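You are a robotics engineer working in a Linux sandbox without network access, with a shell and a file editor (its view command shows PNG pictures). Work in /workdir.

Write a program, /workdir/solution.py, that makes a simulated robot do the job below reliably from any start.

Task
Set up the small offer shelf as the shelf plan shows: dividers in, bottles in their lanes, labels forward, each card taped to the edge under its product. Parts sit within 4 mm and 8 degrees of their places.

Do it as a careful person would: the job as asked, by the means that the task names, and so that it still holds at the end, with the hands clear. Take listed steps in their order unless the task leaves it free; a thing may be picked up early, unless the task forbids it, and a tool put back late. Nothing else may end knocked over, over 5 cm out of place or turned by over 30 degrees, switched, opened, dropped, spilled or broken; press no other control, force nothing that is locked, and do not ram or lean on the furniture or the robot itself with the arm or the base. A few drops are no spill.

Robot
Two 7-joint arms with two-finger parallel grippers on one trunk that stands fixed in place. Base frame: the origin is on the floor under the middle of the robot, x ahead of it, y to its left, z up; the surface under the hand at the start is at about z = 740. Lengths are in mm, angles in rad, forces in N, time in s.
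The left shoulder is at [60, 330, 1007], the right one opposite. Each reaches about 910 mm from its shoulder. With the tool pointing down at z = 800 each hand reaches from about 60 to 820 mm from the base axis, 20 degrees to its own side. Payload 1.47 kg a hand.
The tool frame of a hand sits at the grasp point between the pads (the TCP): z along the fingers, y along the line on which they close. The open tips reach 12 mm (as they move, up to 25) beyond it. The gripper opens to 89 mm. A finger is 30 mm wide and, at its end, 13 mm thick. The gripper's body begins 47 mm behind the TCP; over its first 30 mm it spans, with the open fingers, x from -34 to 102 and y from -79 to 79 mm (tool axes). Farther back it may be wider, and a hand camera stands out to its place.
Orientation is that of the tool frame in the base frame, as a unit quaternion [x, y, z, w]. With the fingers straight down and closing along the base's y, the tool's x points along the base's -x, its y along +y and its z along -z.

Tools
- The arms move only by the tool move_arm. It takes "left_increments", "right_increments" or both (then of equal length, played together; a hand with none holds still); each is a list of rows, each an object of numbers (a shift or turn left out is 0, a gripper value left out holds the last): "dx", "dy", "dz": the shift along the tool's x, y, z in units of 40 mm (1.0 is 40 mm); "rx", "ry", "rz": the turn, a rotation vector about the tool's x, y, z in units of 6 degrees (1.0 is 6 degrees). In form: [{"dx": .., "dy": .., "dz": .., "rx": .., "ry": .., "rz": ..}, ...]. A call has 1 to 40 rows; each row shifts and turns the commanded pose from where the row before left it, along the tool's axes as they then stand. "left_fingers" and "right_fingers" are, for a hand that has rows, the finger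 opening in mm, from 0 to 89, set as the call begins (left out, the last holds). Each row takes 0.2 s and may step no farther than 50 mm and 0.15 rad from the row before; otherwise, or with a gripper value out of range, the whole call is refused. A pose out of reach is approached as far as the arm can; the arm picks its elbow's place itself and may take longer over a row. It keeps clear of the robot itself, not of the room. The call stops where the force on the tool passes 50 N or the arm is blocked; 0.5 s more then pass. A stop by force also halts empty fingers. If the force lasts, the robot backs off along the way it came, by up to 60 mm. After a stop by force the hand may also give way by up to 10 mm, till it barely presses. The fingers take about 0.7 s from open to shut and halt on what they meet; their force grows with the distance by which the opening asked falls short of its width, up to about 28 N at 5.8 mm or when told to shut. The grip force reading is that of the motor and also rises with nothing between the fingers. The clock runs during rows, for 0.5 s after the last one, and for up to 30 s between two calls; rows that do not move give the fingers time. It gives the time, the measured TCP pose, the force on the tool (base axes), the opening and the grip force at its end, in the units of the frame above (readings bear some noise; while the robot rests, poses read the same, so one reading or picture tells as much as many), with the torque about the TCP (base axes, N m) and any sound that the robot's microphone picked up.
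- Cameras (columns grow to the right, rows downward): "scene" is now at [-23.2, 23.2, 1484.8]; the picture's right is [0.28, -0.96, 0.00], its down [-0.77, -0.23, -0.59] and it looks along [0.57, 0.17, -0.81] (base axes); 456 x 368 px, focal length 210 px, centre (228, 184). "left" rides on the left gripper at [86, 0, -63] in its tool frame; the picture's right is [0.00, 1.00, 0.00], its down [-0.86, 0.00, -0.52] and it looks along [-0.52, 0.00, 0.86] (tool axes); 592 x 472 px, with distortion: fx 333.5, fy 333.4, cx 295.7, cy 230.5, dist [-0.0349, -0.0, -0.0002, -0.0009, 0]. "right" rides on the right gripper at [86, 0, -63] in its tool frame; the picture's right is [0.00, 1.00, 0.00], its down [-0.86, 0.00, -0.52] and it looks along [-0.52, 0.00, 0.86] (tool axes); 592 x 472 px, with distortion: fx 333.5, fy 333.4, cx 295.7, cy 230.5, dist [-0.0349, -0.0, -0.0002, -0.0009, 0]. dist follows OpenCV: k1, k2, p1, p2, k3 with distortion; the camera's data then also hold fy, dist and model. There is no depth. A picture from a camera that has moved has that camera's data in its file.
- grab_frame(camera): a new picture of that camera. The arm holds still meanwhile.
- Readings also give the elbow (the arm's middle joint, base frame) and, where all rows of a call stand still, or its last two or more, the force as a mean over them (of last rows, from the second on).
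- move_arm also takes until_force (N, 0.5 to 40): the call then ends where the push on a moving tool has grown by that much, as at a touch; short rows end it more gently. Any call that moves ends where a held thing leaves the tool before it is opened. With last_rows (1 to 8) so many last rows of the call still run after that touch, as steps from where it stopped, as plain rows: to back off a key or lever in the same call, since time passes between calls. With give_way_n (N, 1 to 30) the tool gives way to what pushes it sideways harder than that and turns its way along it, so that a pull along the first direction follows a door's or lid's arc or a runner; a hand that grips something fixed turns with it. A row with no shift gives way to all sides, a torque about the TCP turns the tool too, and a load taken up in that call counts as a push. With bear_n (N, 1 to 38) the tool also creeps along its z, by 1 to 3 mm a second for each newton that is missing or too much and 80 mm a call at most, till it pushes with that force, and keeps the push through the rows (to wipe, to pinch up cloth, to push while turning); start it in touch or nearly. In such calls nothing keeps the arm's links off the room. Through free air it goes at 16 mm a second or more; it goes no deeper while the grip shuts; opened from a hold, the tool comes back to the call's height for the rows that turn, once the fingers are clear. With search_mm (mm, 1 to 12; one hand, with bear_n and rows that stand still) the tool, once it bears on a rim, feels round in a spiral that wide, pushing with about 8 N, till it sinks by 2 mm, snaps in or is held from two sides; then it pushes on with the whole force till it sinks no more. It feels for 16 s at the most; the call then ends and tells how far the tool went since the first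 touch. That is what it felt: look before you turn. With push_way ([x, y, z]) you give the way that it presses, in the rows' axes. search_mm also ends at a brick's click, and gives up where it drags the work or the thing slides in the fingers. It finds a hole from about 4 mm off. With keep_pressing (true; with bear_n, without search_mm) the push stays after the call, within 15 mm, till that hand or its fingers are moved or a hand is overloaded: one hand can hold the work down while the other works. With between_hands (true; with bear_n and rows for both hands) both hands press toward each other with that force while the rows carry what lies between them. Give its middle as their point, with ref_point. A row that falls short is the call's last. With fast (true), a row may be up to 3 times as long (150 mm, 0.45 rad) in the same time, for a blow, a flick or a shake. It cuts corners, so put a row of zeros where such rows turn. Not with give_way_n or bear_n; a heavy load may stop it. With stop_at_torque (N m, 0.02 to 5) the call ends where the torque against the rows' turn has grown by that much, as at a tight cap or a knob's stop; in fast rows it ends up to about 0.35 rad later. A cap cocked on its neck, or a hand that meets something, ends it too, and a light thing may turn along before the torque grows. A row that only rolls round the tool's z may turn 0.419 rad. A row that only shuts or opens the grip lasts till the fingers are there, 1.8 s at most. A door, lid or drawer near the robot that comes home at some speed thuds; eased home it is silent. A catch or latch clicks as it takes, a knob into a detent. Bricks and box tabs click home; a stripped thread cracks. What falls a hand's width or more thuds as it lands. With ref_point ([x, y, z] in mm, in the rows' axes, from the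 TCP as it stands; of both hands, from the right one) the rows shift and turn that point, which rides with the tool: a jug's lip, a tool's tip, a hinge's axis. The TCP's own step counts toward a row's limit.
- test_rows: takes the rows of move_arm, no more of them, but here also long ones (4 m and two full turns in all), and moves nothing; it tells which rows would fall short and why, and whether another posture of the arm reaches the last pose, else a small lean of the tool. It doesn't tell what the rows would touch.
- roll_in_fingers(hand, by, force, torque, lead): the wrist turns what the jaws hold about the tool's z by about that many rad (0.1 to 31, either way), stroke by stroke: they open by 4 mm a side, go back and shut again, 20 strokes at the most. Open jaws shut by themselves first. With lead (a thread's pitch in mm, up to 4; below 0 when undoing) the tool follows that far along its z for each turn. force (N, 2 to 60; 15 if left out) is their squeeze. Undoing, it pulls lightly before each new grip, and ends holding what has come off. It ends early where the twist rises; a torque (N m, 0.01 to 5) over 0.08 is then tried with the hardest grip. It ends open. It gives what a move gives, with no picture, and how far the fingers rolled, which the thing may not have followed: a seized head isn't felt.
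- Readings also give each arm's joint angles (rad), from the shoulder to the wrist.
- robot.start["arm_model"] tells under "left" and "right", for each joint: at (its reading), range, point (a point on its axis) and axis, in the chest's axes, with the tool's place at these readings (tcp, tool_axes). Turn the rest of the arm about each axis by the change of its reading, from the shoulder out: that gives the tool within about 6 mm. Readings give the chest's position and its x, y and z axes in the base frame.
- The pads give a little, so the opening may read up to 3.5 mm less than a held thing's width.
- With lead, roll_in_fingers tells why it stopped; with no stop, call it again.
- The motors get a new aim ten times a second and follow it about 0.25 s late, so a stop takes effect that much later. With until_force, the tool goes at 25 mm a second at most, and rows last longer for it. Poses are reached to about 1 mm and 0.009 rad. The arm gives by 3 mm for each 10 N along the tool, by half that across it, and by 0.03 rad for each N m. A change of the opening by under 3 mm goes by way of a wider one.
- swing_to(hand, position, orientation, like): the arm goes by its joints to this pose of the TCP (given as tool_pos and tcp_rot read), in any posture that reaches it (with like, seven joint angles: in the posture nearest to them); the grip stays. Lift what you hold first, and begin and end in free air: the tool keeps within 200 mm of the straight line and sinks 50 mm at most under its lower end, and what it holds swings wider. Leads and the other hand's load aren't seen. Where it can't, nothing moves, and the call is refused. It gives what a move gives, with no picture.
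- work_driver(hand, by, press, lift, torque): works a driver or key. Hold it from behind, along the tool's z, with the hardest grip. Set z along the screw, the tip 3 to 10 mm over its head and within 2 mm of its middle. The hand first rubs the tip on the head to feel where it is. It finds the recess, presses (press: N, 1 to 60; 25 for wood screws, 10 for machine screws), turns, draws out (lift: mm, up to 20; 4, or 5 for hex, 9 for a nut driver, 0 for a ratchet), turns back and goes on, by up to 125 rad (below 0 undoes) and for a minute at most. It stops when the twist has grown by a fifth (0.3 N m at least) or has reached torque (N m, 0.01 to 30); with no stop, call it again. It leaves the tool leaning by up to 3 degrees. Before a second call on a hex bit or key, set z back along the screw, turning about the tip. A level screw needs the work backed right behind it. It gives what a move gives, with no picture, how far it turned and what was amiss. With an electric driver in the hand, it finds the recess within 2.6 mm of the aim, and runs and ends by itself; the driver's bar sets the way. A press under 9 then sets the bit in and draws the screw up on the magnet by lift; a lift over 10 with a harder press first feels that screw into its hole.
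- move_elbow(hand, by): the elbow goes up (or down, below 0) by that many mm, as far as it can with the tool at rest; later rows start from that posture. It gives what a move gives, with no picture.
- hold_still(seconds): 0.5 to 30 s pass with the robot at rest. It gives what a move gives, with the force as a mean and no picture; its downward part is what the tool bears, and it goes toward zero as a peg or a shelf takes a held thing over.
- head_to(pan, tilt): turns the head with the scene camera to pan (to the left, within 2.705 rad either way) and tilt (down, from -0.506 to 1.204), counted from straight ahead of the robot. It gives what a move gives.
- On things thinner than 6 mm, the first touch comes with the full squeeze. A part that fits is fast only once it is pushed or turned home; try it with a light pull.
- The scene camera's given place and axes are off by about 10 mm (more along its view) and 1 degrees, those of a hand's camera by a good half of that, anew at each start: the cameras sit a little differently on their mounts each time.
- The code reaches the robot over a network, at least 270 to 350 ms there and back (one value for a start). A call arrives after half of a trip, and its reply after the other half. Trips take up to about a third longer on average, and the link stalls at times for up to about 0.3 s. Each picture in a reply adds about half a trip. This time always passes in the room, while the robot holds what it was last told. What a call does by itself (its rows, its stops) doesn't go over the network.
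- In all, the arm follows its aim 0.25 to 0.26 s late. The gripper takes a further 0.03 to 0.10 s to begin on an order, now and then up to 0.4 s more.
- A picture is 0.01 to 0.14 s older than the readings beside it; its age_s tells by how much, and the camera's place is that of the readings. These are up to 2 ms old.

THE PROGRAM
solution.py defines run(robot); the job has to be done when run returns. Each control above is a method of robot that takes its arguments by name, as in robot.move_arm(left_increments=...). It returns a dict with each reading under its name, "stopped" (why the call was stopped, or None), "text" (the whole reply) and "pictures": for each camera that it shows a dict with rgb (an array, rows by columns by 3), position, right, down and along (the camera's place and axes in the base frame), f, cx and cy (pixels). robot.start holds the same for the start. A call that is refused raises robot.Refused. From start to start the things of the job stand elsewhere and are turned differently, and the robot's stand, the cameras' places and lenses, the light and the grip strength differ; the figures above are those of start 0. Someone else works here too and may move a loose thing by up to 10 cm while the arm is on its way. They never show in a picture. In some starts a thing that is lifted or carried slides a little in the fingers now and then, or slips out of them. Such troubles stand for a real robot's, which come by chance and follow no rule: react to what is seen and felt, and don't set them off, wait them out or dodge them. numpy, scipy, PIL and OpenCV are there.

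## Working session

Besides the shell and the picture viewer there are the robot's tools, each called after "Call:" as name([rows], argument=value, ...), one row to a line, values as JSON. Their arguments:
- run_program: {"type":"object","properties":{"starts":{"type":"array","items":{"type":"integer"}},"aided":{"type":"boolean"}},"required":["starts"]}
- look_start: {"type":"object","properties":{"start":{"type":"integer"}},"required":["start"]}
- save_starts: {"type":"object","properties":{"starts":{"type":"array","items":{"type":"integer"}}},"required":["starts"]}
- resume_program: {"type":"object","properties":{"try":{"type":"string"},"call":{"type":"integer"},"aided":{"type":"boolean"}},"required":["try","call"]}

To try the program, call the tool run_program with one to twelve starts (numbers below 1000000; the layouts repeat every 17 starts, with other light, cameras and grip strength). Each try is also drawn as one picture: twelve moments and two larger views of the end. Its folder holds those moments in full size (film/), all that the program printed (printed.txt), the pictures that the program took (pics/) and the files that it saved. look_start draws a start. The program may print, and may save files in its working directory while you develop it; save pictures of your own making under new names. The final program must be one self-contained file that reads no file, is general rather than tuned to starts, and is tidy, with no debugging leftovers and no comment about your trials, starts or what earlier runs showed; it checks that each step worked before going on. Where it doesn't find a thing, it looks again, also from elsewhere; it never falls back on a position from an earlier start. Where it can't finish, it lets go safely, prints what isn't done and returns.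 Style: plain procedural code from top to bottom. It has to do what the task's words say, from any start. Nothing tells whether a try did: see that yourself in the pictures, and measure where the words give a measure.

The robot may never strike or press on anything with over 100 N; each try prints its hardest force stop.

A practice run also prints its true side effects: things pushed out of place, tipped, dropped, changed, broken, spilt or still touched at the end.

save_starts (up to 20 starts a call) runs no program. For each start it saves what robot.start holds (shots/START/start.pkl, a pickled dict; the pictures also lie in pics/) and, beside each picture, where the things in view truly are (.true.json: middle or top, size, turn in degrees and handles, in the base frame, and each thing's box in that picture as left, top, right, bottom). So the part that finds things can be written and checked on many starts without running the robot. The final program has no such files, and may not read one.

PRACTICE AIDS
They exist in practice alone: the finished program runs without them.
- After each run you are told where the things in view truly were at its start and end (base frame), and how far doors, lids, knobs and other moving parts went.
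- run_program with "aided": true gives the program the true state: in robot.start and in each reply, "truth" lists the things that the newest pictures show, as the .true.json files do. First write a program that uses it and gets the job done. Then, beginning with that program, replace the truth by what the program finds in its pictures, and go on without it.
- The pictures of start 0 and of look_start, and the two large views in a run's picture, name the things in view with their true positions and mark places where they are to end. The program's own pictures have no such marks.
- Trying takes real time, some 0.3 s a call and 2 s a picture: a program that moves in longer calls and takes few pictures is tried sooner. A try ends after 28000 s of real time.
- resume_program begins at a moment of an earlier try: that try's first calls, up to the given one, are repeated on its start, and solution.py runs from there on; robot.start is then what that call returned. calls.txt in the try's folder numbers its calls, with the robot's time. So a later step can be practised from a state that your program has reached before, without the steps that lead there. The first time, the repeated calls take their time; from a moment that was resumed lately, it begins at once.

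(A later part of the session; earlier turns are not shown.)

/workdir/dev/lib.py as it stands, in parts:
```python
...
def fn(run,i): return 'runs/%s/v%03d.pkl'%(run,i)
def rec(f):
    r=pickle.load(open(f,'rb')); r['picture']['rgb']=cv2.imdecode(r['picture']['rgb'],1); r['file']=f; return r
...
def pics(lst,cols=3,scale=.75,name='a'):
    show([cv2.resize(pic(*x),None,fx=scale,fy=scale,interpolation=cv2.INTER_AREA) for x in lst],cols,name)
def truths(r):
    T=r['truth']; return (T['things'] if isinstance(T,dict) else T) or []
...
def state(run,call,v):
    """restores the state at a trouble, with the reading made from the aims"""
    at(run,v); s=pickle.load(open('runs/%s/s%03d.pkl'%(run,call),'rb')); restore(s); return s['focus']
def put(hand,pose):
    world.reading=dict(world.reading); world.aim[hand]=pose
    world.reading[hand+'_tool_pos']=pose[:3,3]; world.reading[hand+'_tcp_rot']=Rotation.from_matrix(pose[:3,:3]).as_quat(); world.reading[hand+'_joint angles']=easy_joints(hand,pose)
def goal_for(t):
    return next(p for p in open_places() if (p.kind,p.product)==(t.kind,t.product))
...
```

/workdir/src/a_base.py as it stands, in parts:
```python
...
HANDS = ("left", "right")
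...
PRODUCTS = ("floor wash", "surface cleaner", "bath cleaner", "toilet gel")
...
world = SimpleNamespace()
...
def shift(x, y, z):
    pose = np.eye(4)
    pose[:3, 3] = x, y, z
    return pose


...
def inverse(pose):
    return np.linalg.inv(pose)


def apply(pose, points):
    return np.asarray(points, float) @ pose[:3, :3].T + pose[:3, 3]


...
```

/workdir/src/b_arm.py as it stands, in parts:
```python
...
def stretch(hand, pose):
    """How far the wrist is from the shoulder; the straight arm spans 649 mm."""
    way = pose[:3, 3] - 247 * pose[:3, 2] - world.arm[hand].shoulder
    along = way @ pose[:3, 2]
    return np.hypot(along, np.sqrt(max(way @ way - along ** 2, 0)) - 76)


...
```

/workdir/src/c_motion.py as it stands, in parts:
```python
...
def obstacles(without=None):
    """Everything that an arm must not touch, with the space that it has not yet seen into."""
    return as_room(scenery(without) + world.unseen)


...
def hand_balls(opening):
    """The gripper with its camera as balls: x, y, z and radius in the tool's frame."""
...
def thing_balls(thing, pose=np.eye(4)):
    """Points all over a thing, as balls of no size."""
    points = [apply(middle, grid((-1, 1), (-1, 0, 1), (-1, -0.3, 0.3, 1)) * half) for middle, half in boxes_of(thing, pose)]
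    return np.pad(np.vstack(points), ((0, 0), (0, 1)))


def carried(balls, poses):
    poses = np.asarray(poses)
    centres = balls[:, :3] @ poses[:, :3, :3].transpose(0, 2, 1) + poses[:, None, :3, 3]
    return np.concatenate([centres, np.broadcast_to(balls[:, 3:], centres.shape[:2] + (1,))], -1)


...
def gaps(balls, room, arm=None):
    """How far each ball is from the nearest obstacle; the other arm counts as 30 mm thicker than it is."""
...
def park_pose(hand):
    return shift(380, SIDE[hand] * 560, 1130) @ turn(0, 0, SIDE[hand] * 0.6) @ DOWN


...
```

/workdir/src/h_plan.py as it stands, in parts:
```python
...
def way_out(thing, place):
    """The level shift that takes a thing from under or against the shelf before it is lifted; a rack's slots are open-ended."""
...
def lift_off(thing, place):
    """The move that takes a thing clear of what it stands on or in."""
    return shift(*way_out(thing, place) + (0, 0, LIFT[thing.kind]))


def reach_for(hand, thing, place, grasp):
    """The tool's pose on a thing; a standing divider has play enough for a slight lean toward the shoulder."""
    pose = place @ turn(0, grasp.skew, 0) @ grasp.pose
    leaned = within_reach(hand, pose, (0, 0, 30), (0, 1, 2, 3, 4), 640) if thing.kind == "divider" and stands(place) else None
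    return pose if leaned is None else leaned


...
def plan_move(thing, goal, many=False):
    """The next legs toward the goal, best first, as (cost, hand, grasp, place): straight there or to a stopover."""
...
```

View /workdir/pics/a.png

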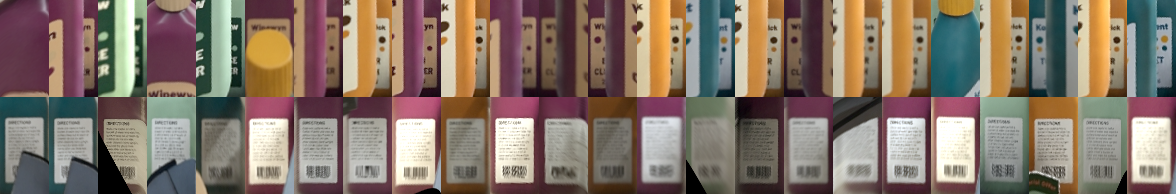

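```bash
cd /workdir; export OMP_NUM_THREADS=1 OPENBLAS_NUM_THREADS=1; cat > /tmp/a.py <<'E'
exec(open('/workdir/dev/lib.py').read())
np.set_printoptions(precision=3)
D=pickle.load(open('/tmp/labels0.pkl','rb'))+pickle.load(open('/tmp/labels1.pkl','rb'))
def feats(d):
    P=d['patch'].astype(np.float32)[104-72:104-36,24-13:24+14]+4
    L=np.log(cv2.GaussianBlur(P,(0,0),1.3))
    con=np.abs(L-np.median(L,0)).mean()
    med=np.median(np.abs(L-np.median(L,0)).mean((0,2)))
    c=cv2.GaussianBlur(P,(0,0),1.2)[5:22].reshape(-1,3); c/=c.mean(1,keepdims=True)
    g=np.ptp(c,axis=1).mean()+3*np.linalg.norm(c.std(0))
    return con,med,g
D=[d for d in D if d['face']>.35 and d['d']<400 and d['shown'][104-72:104-36,24-13:24+14].mean()>.97]
for d in D: d['f']=feats(d); d['load']=any(pickle.load(open(fn(d['run'],d['i']),'rb'))['load'].values())
D=[d for d in D if not d['load']]
for k,n in enumerate(('contrast','med','gaudy')):
    print(n)
    for p in PRODUCTS:
        for f in (1,0):
            x=np.array([d['f'][k] for d in D if d['product']==p and d['front']==f])
            print('  %-16s'%p,f,len(x),np.percentile(x,(0,1,3,10,50,90,97,99,100)))
bad=sorted([d for d in D if d['front']],key=lambda d:d['f'][1])[:12]+sorted([d for d in D if not d['front']],key=lambda d:-d['f'][1])[:12]
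for d in bad: print(d['run'],d['i'],d['front'],np.array(d['f']),round(d['face'],2),round(d['d']),d['focus'])
print([d['f'] for d in D if d['run']=='026_start40' and d['i']==57])
pics([('026_start43',i) for i in (11,12,13,14,15,16,17,18,19,20,21,22)],4,.6)
E
python3 /tmp/a.py; grep "locate" runs/026_start43/moves.txt | head -60 | cut -c1-150
```

```text
contrast
  floor wash       1 96 [0.089 0.091 0.116 0.131 0.178 0.198 0.207 0.211 0.229]
  floor wash       0 62 [0.009 0.012 0.015 0.018 0.026 0.04  0.05  0.053 0.055]
  surface cleaner  1 132 [0.053 0.193 0.225 0.289 0.408 0.439 0.449 0.461 0.483]
  surface cleaner  0 39 [0.017 0.017 0.018 0.02  0.026 0.037 0.044 0.096 0.127]
  bath cleaner     1 116 [0.027 0.035 0.099 0.109 0.123 0.141 0.15  0.169 0.183]
  bath cleaner     0 75 [0.013 0.014 0.015 0.02  0.024 0.041 0.056 0.058 0.059]
  toilet gel       1 76 [0.09  0.092 0.095 0.113 0.149 0.173 0.18  0.187 0.191]
  toilet gel       0 57 [0.013 0.015 0.017 0.019 0.025 0.031 0.052 0.12  0.168]
med
  floor wash       1 96 [0.074 0.089 0.111 0.128 0.168 0.191 0.199 0.202 0.224]
  floor wash       0 62 [0.009 0.013 0.015 0.018 0.024 0.039 0.052 0.06  0.062]
  surface cleaner  1 132 [0.058 0.195 0.222 0.293 0.415 0.444 0.459 0.474 0.49 ]
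  surface cleaner  0 39 [0.016 0.016 0.017 0.02  0.025 0.038 0.047 0.081 0.101]
  bath cleaner     1 116 [0.025 0.036 0.094 0.101 0.116 0.136 0.146 0.157 0.171]
  bath cleaner     0 75 [0.013 0.013 0.015 0.019 0.023 0.041 0.057 0.059 0.06 ]
  toilet gel       1 76 [0.086 0.088 0.09  0.101 0.137 0.165 0.176 0.179 0.184]
  toilet gel       0 57 [0.012 0.014 0.016 0.018 0.024 0.031 0.053 0.147 0.225]
gaudy
  floor wash       1 96 [0.429 0.513 0.577 0.682 0.886 1.048 1.105 1.159 1.325]
  floor wash       0 62 [0.03  0.031 0.036 0.043 0.079 0.212 0.229 0.242 0.253]
  surface cleaner  1 132 [0.318 0.333 0.373 0.479 0.837 1.011 1.065 1.095 1.148]
  surface cleaner  0 39 [0.029 0.032 0.036 0.044 0.111 0.212 0.273 0.293 0.303]
  bath cleaner     1 116 [0.674 0.68  0.7   0.729 0.838 0.995 1.068 1.083 1.272]
  bath cleaner     0 75 [0.02  0.025 0.029 0.036 0.065 0.214 0.234 0.243 0.244]
  toilet gel       1 76 [0.327 0.423 0.475 0.59  0.945 1.136 1.219 1.227 1.235]
  toilet gel       0 57 [0.028 0.029 0.031 0.033 0.083 0.228 0.266 0.273 0.275]
021_start10 14 True [0.027 0.025 1.272] 0.78 372 False
023_start25 98 True [0.028 0.028 0.894] 0.79 271 False
021_start5 89 True [0.053 0.058 1.018] 0.83 305 False
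021_start2 126 True [0.091 0.074 1.325] 0.83 296 False
023_start28 74 True [0.074 0.078 0.723] 0.41 226 False
026_start43 27 True [0.093 0.086 0.502] 0.46 383 False
021_start10 18 True [0.096 0.088 0.327] 0.43 396 False
026_start43 59 True [0.09  0.089 0.505] 0.45 382 False
023_start22 156 True [0.089 0.089 0.429] 0.41 378 False
021_start5 161 True [0.095 0.091 0.455] 0.36 387 False
023_start28 74 True [0.1   0.093 0.501] 0.59 329 False
026_start35 94 True [0.097 0.093 0.82 ] 0.46 376 False
026_start43 129 False [0.168 0.225 0.073] 0.81 251 False
023_start19 106 False [0.127 0.101 0.059] 0.73 247 False
026_start35 62 False [0.083 0.085 0.233] 0.5 242 False
023_start20 67 False [0.055 0.062 0.188] 0.86 255 False
021_start13 77 False [0.057 0.06  0.191] 0.71 266 False
023_start19 83 False [0.059 0.059 0.09 ] 0.7 250 False
023_start20 66 False [0.052 0.058 0.215] 0.74 253 False
023_start28 14 False [0.052 0.057 0.057] 0.87 376 False
021_start6 87 False [0.057 0.057 0.065] 0.69 252 False
021_start13 15 False [0.055 0.056 0.145] 0.38 359 False
026_start43 28 False [0.05  0.05  0.048] 0.47 393 False
023_start30 93 False [0.05  0.05  0.077] 0.7 261 False
[(np.float32(0.25339913), np.float32(0.24504529), np.float32(0.32195944))]
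## locate v13 floor wash bottle 0.86 0.80 ([611.5, 116.7, 816.0], 0)
## locate v13 surface cleaner bottle 0.86 0.54 ([396.9, 89.7, 816.2], 0)
## locate v13 bath cleaner bottle 0.84 0.57 ([685.9, 260.5, 816.0], 0)
## locate v13 toilet gel bottle 0.84 0.49 ([362.9, 220.8, 816.2], 0)
## locate v13 floor wash bottle 0.77 0.75 ([502.3, 329.9, 816.1], 0)
## locate v13 surface cleaner bottle 0.87 0.59 ([578.3, 359.0, 816.0], 0)
## locate v13 bath cleaner bottle 0.77 0.12 False
## locate v13 toilet gel bottle 0.83 0.32 ([402.0, 331.3, 816.0], 0)
## locate v13 divider 0.91 1.00 ([424.3, -365.1, 775.5], 0)
## locate v13 divider 0.89 1.00 ([375.4, -353.9, 775.5], 0)
## locate v13 divider 0.88 1.00 ([522.0, -387.1, 775.5], 0)
## locate v13 divider 0.88 1.00 ([473.3, -376.2, 775.6], 0)
## locate v13 divider 0.87 1.00 ([570.7, -397.9, 775.5], 0)
## locate v16 bath cleaner bottle None False
## locate v16 floor wash card 0.48 0.11 False
## locate v16 surface cleaner card None False
## locate v16 bath cleaner card None False
## locate v16 toilet gel card None False
## locate v19 bath cleaner bottle None False
## locate v19 floor wash card 0.48 0.11 False
## locate v19 surface cleaner card None False
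## locate v19 bath cleaner card None False
## locate v19 toilet gel card None False
## locate v22 bath cleaner bottle None False
## locate v22 floor wash card 0.68 0.36 ([265.2, 29.0, 777.8], 1)
## locate v22 surface cleaner card None False
## locate v22 bath cleaner card 0.74 0.21 ([264.4, -82.9, 778.1], 3)
## locate v22 toilet gel card 0.78 0.25 ([266.7, 141.0, 777.9], 1)
## locate v25 bath cleaner bottle None False
## locate v25 surface cleaner card None False
## locate v28 bath cleaner bottle 0.30 0.39 ([319.2, 390.5, 816.1], 0)
## locate v28 surface cleaner card None False
## locate v31 surface cleaner card None False
## locate v34 surface cleaner card None False
## locate v37 surface cleaner card None False
## locate v48 surface cleaner card None False
## locate v51 surface cleaner card None False
## locate v54 surface cleaner card None False
## locate v57 surface cleaner card None False
## locate v60 surface cleaner card None False
## locate v63 surface cleaner card None False
## locate v66 surface cleaner card None False
## locate v69 surface cleaner card None False
```

View /workdir/pics/a.png

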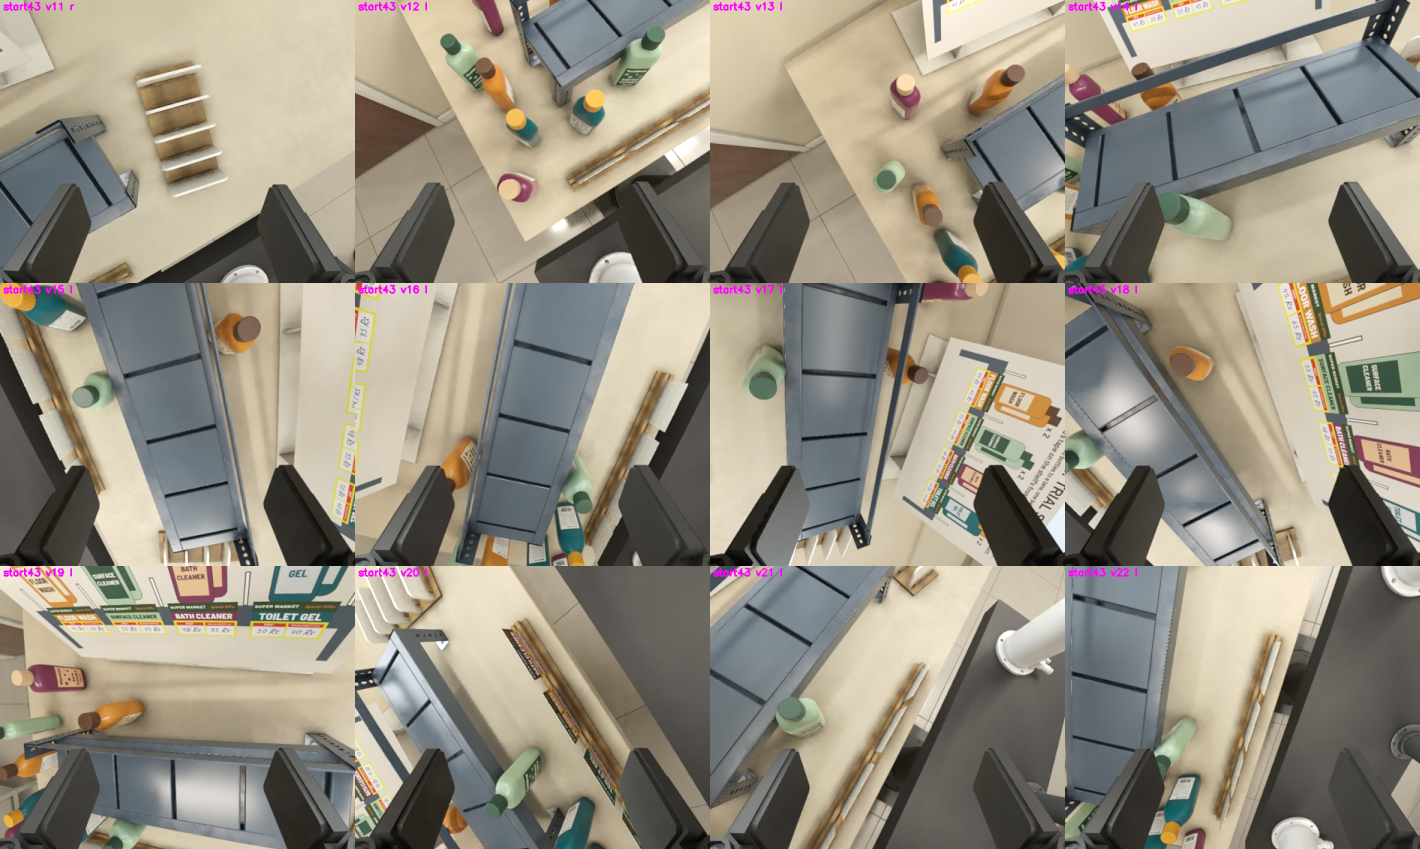

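```bash
cd /workdir; export OMP_NUM_THREADS=1 OPENBLAS_NUM_THREADS=1; grep -n "^14[5-9] \|^1[5-8][0-9] \|^19[0-4] " runs/026_start35/moves.txt | head -1; awk '/^145 /,/^195 /' runs/026_start35/moves.txt | grep -v review | cut -c1-250; cat > /tmp/a.py <<'E'
exec(open('/workdir/dev/lib.py').read())
pics([('026_start35',i) for i in (49,50,51,53,54,58)],3,.8)
for i in (49,50,54,55,58):
    r=rec(fn('026_start35',i)); print(i,[t for t in truths(r) if 'divider' in t['name'] and t['centre'][2]<800])
E
python3 /tmp/a.py
```

```text
182:145 move_arm t=430.8 r 17 [ 446.  -400.8  854. ] w 28.7 F [0.1, 0.4, -0.6] q [0.2, -0.1, -0.3, 2.5, -0.0, 0.7, 1.4]  
145 move_arm t=430.8 r 17 [ 446.  -400.8  854. ] w 28.7 F [0.1, 0.4, -0.6] q [0.2, -0.1, -0.3, 2.5, -0.0, 0.7, 1.4]  
146 pic v49 right ['take', 'move_thing', 'move_thing']
## v49 confirm divider 0.88 [76] [76] d [-0.11  0.1  -0.01] [-0.    0.07 -0.1 ] mid [ 445.63 -400.59  775.49]
147 move_arm t=433.2 r 3 [ 446.8 -400.1  836.7] w 28.7 F [0.4, -0.2, 0.4] q [0.2, -0.0, -0.3, 2.5, -0.0, 0.7, 1.3]  
148 move_arm t=434.6 r 3 [ 445.3 -401.4  834.7] w 28.7 F [-0.2, 0.0, -1.2] q [0.2, -0.0, -0.3, 2.5, -0.0, 0.7, 1.4]  
149 move_arm t=437.6 r 11 [ 447.1 -400.8  793.8] w 28.7 F [0.1, 0.9, 0.4] q [0.2, 0.1, -0.3, 2.5, 0.1, 0.5, 1.3]  
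150 move_arm t=439.1 r 3 [ 445.1 -400.7  792.9] w 28.7 F [0.0, -0.2, -0.7] q [0.2, 0.1, -0.3, 2.5, 0.0, 0.5, 1.3]  
151 move_arm t=440.7 r 3 [ 445.1 -400.7  792.8] w 4.7 F [0.5, -0.6, 0.4] q [0.2, 0.1, -0.3, 2.5, 0.0, 0.5, 1.3]  
152 move_arm t=443.2 r 8 [ 445.1 -401.7  837.2] w 4.7 F [-0.8, 0.3, 0.5] q [0.2, -0.0, -0.3, 2.5, -0.0, 0.7, 1.3]  
153 move_arm t=446.1 r 19 [ 473.4 -307.6  953.4] w 0.1 F [0.9, 1.7, 0.2] q [0.3, -0.2, -0.2, 2.3, -0.0, 1.0, 0.8] stopped in row 10 (right hand): the held thing left the tool; the commanded pose is now the measured one ['heard: thud', 'stopped in row
## TROUBLE a move was stopped: stopped in row 10 (right hand): the held thing left the tool; the commanded pose is now the measured one
154 move_arm t=447.6 r 2 [ 472.5 -309.   953.3] w 16.6 F [-0.5, 0.1, 0.2] q [0.3, -0.2, -0.2, 2.3, -0.0, 1.0, 0.8]  
155 move_arm t=450.0 r 8 [ 472.9 -308.3 1012.8] w 16.6 F [0.4, 0.1, 0.0] q [0.3, -0.2, -0.2, 2.1, -0.0, 1.2, 0.8]  
156 move_arm t=451.6 r 4 [ 472.6 -309.5 1044.6] w 16.6 F [-0.2, -0.6, 0.6] q [0.3, -0.2, -0.2, 2.1, -0.0, 1.3, 0.8]  
157 move_arm t=455.8 r 16 [ 347.1 -269.2  985.6] w 16.6 F [-1.3, -0.8, -0.5] q [0.2, -1.0, 0.5, 2.9, -0.4, 1.0, 2.3]  
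158 pic v50 right ['look_from', 'look', 'look_round']
159 move_arm t=460.0 r 13 [ 459.2 -208.7 1046.4] w 16.6 F [-0.5, 0.0, 0.1] q [0.2, -0.3, 0.4, 2.2, -0.6, 1.2, 1.2]  
160 pic v51 right ['look_from', 'look', 'look_round']
161 move_arm t=463.2 r 9 [ 458.4 -369.9 1059.2] w 16.6 F [0.3, 0.3, -0.6] q [0.2, -0.6, -0.3, 2.4, -0.1, 0.9, 0.6]  
162 pic v52 right ['look_from', 'look', 'look_round']
## locate v52 divider 0.95 0.80 ([476.2, -353.2, 758.7], 72)
## MOVE divider [  81.29 -341.48  -76.78] -> [  78. -216.   43.]
163 move_arm t=474.6 r 10 [ 444.4 -331.2  881.5] w 16.6 F [-1.5, 0.1, -0.1] q [-0.3, -0.3, 0.4, 2.8, -0.7, 0.5, 1.8]  
164 pic v53 right ['look_from', 'look_at_face', 'view_face']
## v53 confirm divider 0.95 [121 103 138] [122 107 144] d [ 0.6  -0.22  0.1 ] [ 0.01  0.76 -0.68] mid [ 476.4  -353.36  758.48]
165 move_arm t=481.5 r 12 [ 379.1 -560.7 1127.6] w 16.6 F [-0.2, 0.4, -0.5] q [-0.0, -0.3, -0.5, 1.9, -0.1, 1.6, 0.1]  
166 swing_to t=483.3 r 0 [ 378.6 -560.8 1127.9] w 16.6 F [-0.5, -0.1, -1.1] q [-0.6, -0.3, -0.0, 1.9, -0.0, 1.6, -0.0]  
167 move_arm t=490.8 l 28 [ 452.8 -333.7  835.6] w 63.9 F [0.8, -0.1, 0.0] q [0.8, 1.0, 0.6, 1.1, -0.8, 0.8, -0.0]  
168 pic v54 left ['take', 'move_thing', 'move_thing']
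## v54 confirm divider 0.95 [105 131 176] [105 142 178] d [-0.99  0.17 -0.01] [ 0.09 -1.69  0.94] mid [ 476.33 -353.14  758.65]
169 move_arm t=494.5 l 3 [ 457.1 -338.9  820. ] w 63.9 F [0.2, 0.4, -0.5] q [0.8, 1.1, 0.5, 1.0, -0.9, 0.8, -0.0]  
170 move_arm t=495.9 l 3 [ 453.7 -337.3  818.2] w 63.9 F [0.4, -0.3, 0.7] q [0.8, 1.1, 0.5, 1.0, -0.9, 0.8, -0.0]  
171 move_arm t=500.9 l 26 [ 466.8 -347.8  788.1] w 63.9 F [0.7, -0.3, -0.5] q [0.8, 1.2, 0.5, 0.9, -0.9, 0.8, -0.1] stopped in row 21 (left hand): the force on the tool changed by as much as was asked; the commanded pose now lies on the row's line, a
172 move_arm t=502.3 l 3 [ 465.6 -346.6  791.2] w 63.9 F [-0.9, 0.6, 0.0] q [0.8, 1.2, 0.5, 0.9, -0.9, 0.8, -0.0]  
173 move_arm t=504.5 l 4 [ 465.7 -346.6  791.2] w 0.3 F [0.3, 0.5, 0.3] q [0.8, 1.2, 0.5, 0.9, -0.9, 0.8, -0.0]  
## TROUBLE the divider is not between the fingers
174 move_arm t=507.0 l 5 [ 465.7 -346.6  791.2] w 67.4 F [1.0, -1.1, 0.5] q [0.8, 1.2, 0.5, 0.9, -0.9, 0.8, -0.0]  
175 move_arm t=509.4 l 8 [ 445.3 -331.7  845.2] w 67.4 F [-0.5, -0.2, 0.3] q [0.8, 1.0, 0.5, 1.1, -0.8, 0.8, 0.0]  
176 move_arm t=512.0 l 9 [ 445.  -332.   965.1] w 67.4 F [0.4, 0.2, 0.2] q [0.8, 0.9, 0.6, 0.9, -0.7, 1.1, -0.1]  
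177 move_arm t=517.9 l 24 [ 378.5  562.  1131.7] w 67.4 F [-0.1, -0.4, 0.5] q [-0.5, -0.3, -0.1, 1.8, -0.0, 1.6, 0.0]  
178 move_arm t=524.1 r 26 [ 336.7 -384.8  983.1] w 16.6 F [-0.4, 0.0, -0.3] q [-0.2, -1.1, -0.6, 3.0, 0.4, 0.9, -2.1]  
179 pic v55 right ['look_from', 'look', 'look_round']
180 move_elbow t=526.2 r 0 [ 336.9 -384.7  983. ] w 16.6 F [-0.4, -0.4, 0.5] q [-0.6, -0.9, -0.2, 2.9, 0.8, 1.1, -2.5]  ['right hand out of reach, approached as far as the arm can: row 1']
181 move_arm t=529.4 r 11 [ 465.  -300.1 1062.3] w 16.6 F [1.1, 0.7, -0.7] q [-0.7, -0.5, 0.6, 2.2, 0.5, 1.2, -1.4]  
182 pic v56 right ['look_from', 'look', 'look_round']
183 swing_to t=531.8 r 0 [ 465.  -299.8 1062.5] w 16.6 F [-0.4, -0.6, -0.3] q [-0.0, -0.4, 0.0, 2.2, 0.2, 1.2, -1.2]  
184 move_arm t=535.4 r 13 [ 447.1 -438.8 1051. ] w 16.6 F [-0.2, -0.2, 0.7] q [-0.2, -0.5, -0.3, 2.4, 0.5, 1.1, -0.9]  
185 pic v57 right ['look_from', 'look', 'look_round']
## locate v57 divider 0.96 0.86 ([480.8, -354.1, 758.8], 73)
## MOVE divider [  86.03 -342.5   -76.99] -> [  78. -216.   43.]
186 move_arm t=546.7 r 8 [ 424.8 -406.1  858.3] w 16.6 F [0.3, 0.1, 0.2] q [0.1, -0.3, -0.7, 2.8, 1.4, 0.6, -2.0]  
187 pic v58 right ['look_from', 'look_at_face', 'view_face']
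## v58 confirm divider 0.93 [112  99 144] [116 103 154] d [-0.4   0.03  0.26] [-0.11 -1.11  0.33] mid [ 481.12 -354.07  758.77]
## TROUBLE no way is found to move the divider
## MOVE divider [  86.15 -342.44  -76.53] -> [  78. -216.   43.]
188 move_arm t=553.1 r 7 [ 436.5 -386.4  873.8] w 16.6 F [1.1, 0.7, 0.6] q [0.2, -0.4, -0.5, 2.8, 1.2, 0.4, -1.9]  
189 pic v59 right ['look_from', 'look_at_face', 'view_face']
## v59 confirm divider 0.95 [103 149 168] [103 156 174] d [-0.53 -0.   -0.01] [ 0.02 -0.25 -0.45] mid [ 480.98 -354.05  759.15]
## TROUBLE no way is found to move the divider
## MOVE divider [  85.97 -342.43  -76.03] -> [  78. -216.   43.]
190 move_arm t=559.4 r 6 [ 415.5 -405.3  854.6] w 16.6 F [-0.7, -0.5, 0.5] q [0.2, -0.3, -0.8, 2.8, 1.5, 0.7, -2.4]  
191 pic v60 right ['look_from', 'look_at_face', 'view_face']
192 swing_to t=561.7 r 0 [ 415.3 -405.1  855.1] w 16.6 F [1.1, -0.3, -0.5] q [-0.4, -0.2, -0.2, 2.8, 1.5, 0.8, -2.4]  
## v60 confirm divider 0.93 [145 169 163] [155 174 172] d [ 0.29 -0.09 -0.03] [ 0.02 -0.06  0.26] mid [ 481.05 -354.14  758.84]
## TROUBLE no way is found to move the divider
## MOVE divider [  86.04 -342.53  -76.31] -> [  78. -216.   43.]
193 move_arm t=567.2 r 4 [ 416.2 -405.   853.6] w 16.6 F [0.2, 0.3, 0.4] q [-0.4, -0.2, -0.2, 2.8, 1.5, 0.8, -2.4]  
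194 pic v61 right ['look_from', 'look_at_face', 'view_face']
## v61 confirm divider 0.95 [170 162 163] [174 169 170] d [ 0.26  0.01 -0.1 ] [-0.   -0.05  0.16] mid [ 481.06 -354.15  758.54]
## TROUBLE no way is found to move the divider
## MOVE toilet gel bottle [ 204.74  178.09 -104.16] -> [ 121. -162.    0.]
195 move_arm t=576.2 r 20 [ 378.8 -560.4 1130.4] w 16.6 F [-0.4, 0.1, -1.3] q [-0.9, -0.3, 0.2, 1.8, 0.1, 1.6, -0.1]  
49 [{'name': 'shelf divider', 'centre': [445.0, -400.0, 775.0], 'size': [5.0, 111.0, 55.0], 'yaw': 4.0, 'tilt': 0, 'foot_top_z': [748.0, 803.0]}]
50 [{'name': 'shelf divider', 'centre': [476.0, -353.0, 759.0], 'size': [5.0, 111.0, 55.0], 'yaw': 0.0, 'tilt': 71, 'foot_top_z': [746.0, 772.0]}]
54 [{'name': 'shelf divider', 'centre': [476.0, -353.0, 759.0], 'size': [5.0, 111.0, 55.0], 'yaw': 0.0, 'tilt': 71, 'foot_top_z': [746.0, 772.0]}]
55 [{'name': 'shelf divider', 'centre': [480.0, -353.0, 759.0], 'size': [5.0, 111.0, 55.0], 'yaw': -4.0, 'tilt': 71, 'foot_top_z': [745.0, 773.0]}]
58 [{'name': 'shelf divider', 'centre': [480.0, -353.0, 759.0], 'size': [5.0, 111.0, 55.0], 'yaw': -4.0, 'tilt': 71, 'foot_top_z': [745.0, 773.0]}]
```

View /workdir/pics/a.png

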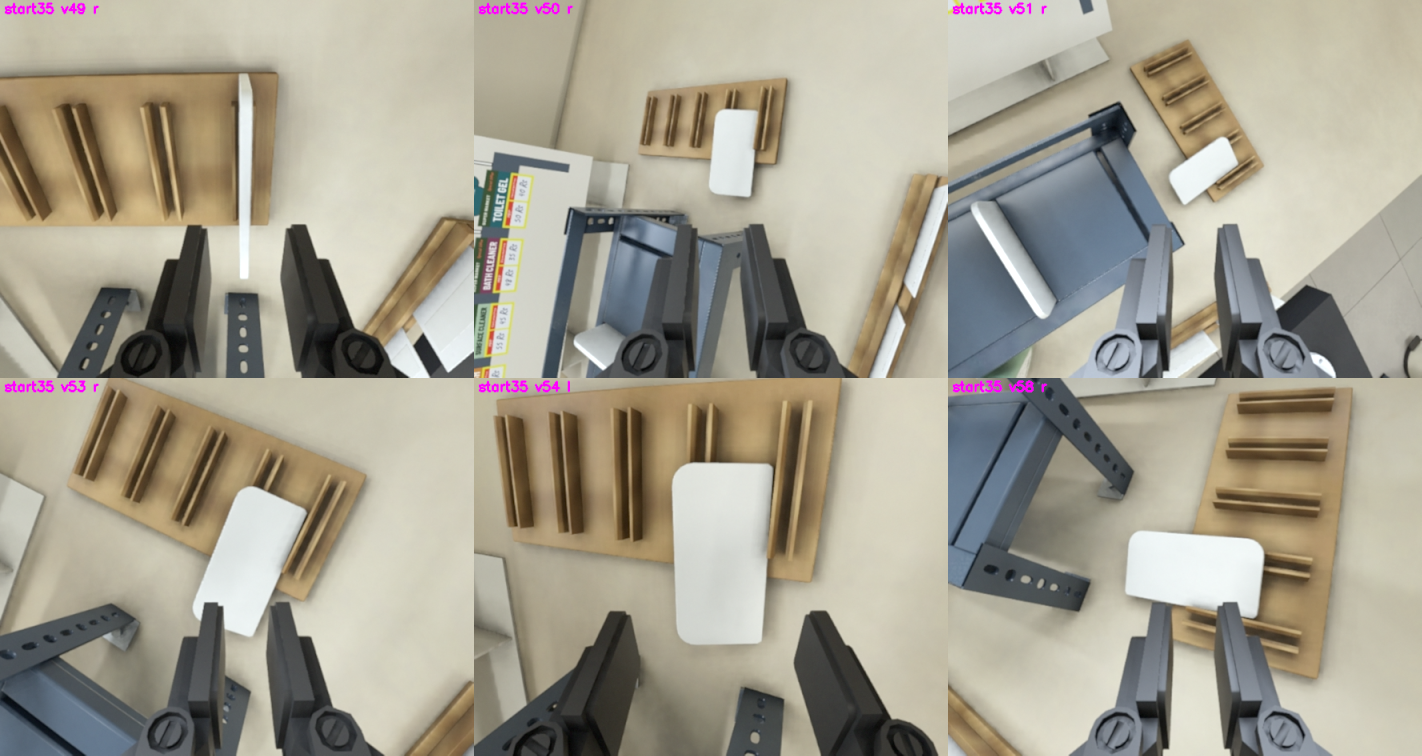

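```bash
cd /workdir; export OMP_NUM_THREADS=1 OPENBLAS_NUM_THREADS=1; cat dev/ed.py; cat > /tmp/a.py <<'E'
exec(open('/workdir/dev/lib.py').read())
t=state('026_start42',172,57)
for h in HANDS: put(h,park_pose(h))
legs=plan_move(t,goal_for(t).pose)
print(way_out(t,t.pose))
S=inverse(world.shelf)
for c,hand,g,end in legs[:1]+[l for l in legs if l[3][0,3]>600][:1]:
    start=lift_off(t,t.pose)@reach_for(hand,t,t.pose,g); room=obstacles(t)
    balls=np.vstack([hand_balls(g.width),thing_balls(t,inverse(g.pose))]); nb=len(hand_balls(g.width))
    print(g.pose, apply(S,start[:3,3]), start[:3,:3])
    for up in range(0,200,15):
        P=shift(0,0,up)@start; B=carried(balls,[P])[0]; G=gaps(B,room); k=G.argmin()
        print(up,'%.1f'%G.min(),'hand' if k<nb else 'thing',apply(S,B[k,:3]),B[k,3],'stretch %.0f'%stretch(hand,P), 'thing %.1f'%G[nb:].min())
E
python3 /tmp/a.py
```

```text
def sub(f,a,b):
    f='/workdir/'+(f if '/' in f else __import__('glob').glob('src/'+f+'*',root_dir='/workdir')[0])
    s=open(f).read(); assert s.count(a)==1,(f,a,s.count(a)); open(f,'w').write(s.replace(a,b))
[24.  0.  0.]
[[  0.5  -0.9   0.1  -1.1]
 [ -0.9  -0.5  -0.2   2. ]
 [  0.2   0.   -1.  156.5]
 [  0.    0.    0.    1. ]] [198.7 180.2  80.3] [[ 1.   0.1  0.2]
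 [ 0.1 -1.   0. ]
 [ 0.2  0.  -1. ]]
0 1.0 thing [233.1 185.1 -33.6] 0.0 stretch 614 thing 1.0
15 0.0 thing [233.1 185.1 -18.6] 0.0 stretch 618 thing 0.0
30 5.4 thing [233.1 185.1  -3.6] 0.0 stretch 622 thing 5.4
45 0.0 thing [233.  185.1 -31.3] 0.0 stretch 626 thing 0.0
60 0.1 thing [233.  185.1 -16.3] 0.0 stretch 631 thing 0.1
75 6.4 thing [233.  185.1  -1.3] 0.0 stretch 636 thing 6.4
90 12.7 thing [233.  185.1  13.7] 0.0 stretch 642 thing 12.7
105 19.1 thing [233.  185.1  28.7] 0.0 stretch 648 thing 19.1
120 18.3 thing [168.3 175.4  43.9] 0.0 stretch 654 thing 18.3
135 18.3 thing [168.3 175.4  58.9] 0.0 stretch 660 thing 18.3
150 23.6 thing [168.3 175.4  73.9] 0.0 stretch 667 thing 23.6
165 35.0 thing [168.3 175.4  88.9] 0.0 stretch 673 thing 35.0
180 48.4 thing [168.3 175.4 103.9] 0.0 stretch 681 thing 48.4
195 57.1 thing [233.  185.1 118.7] 0.0 stretch 688 thing 57.1
```

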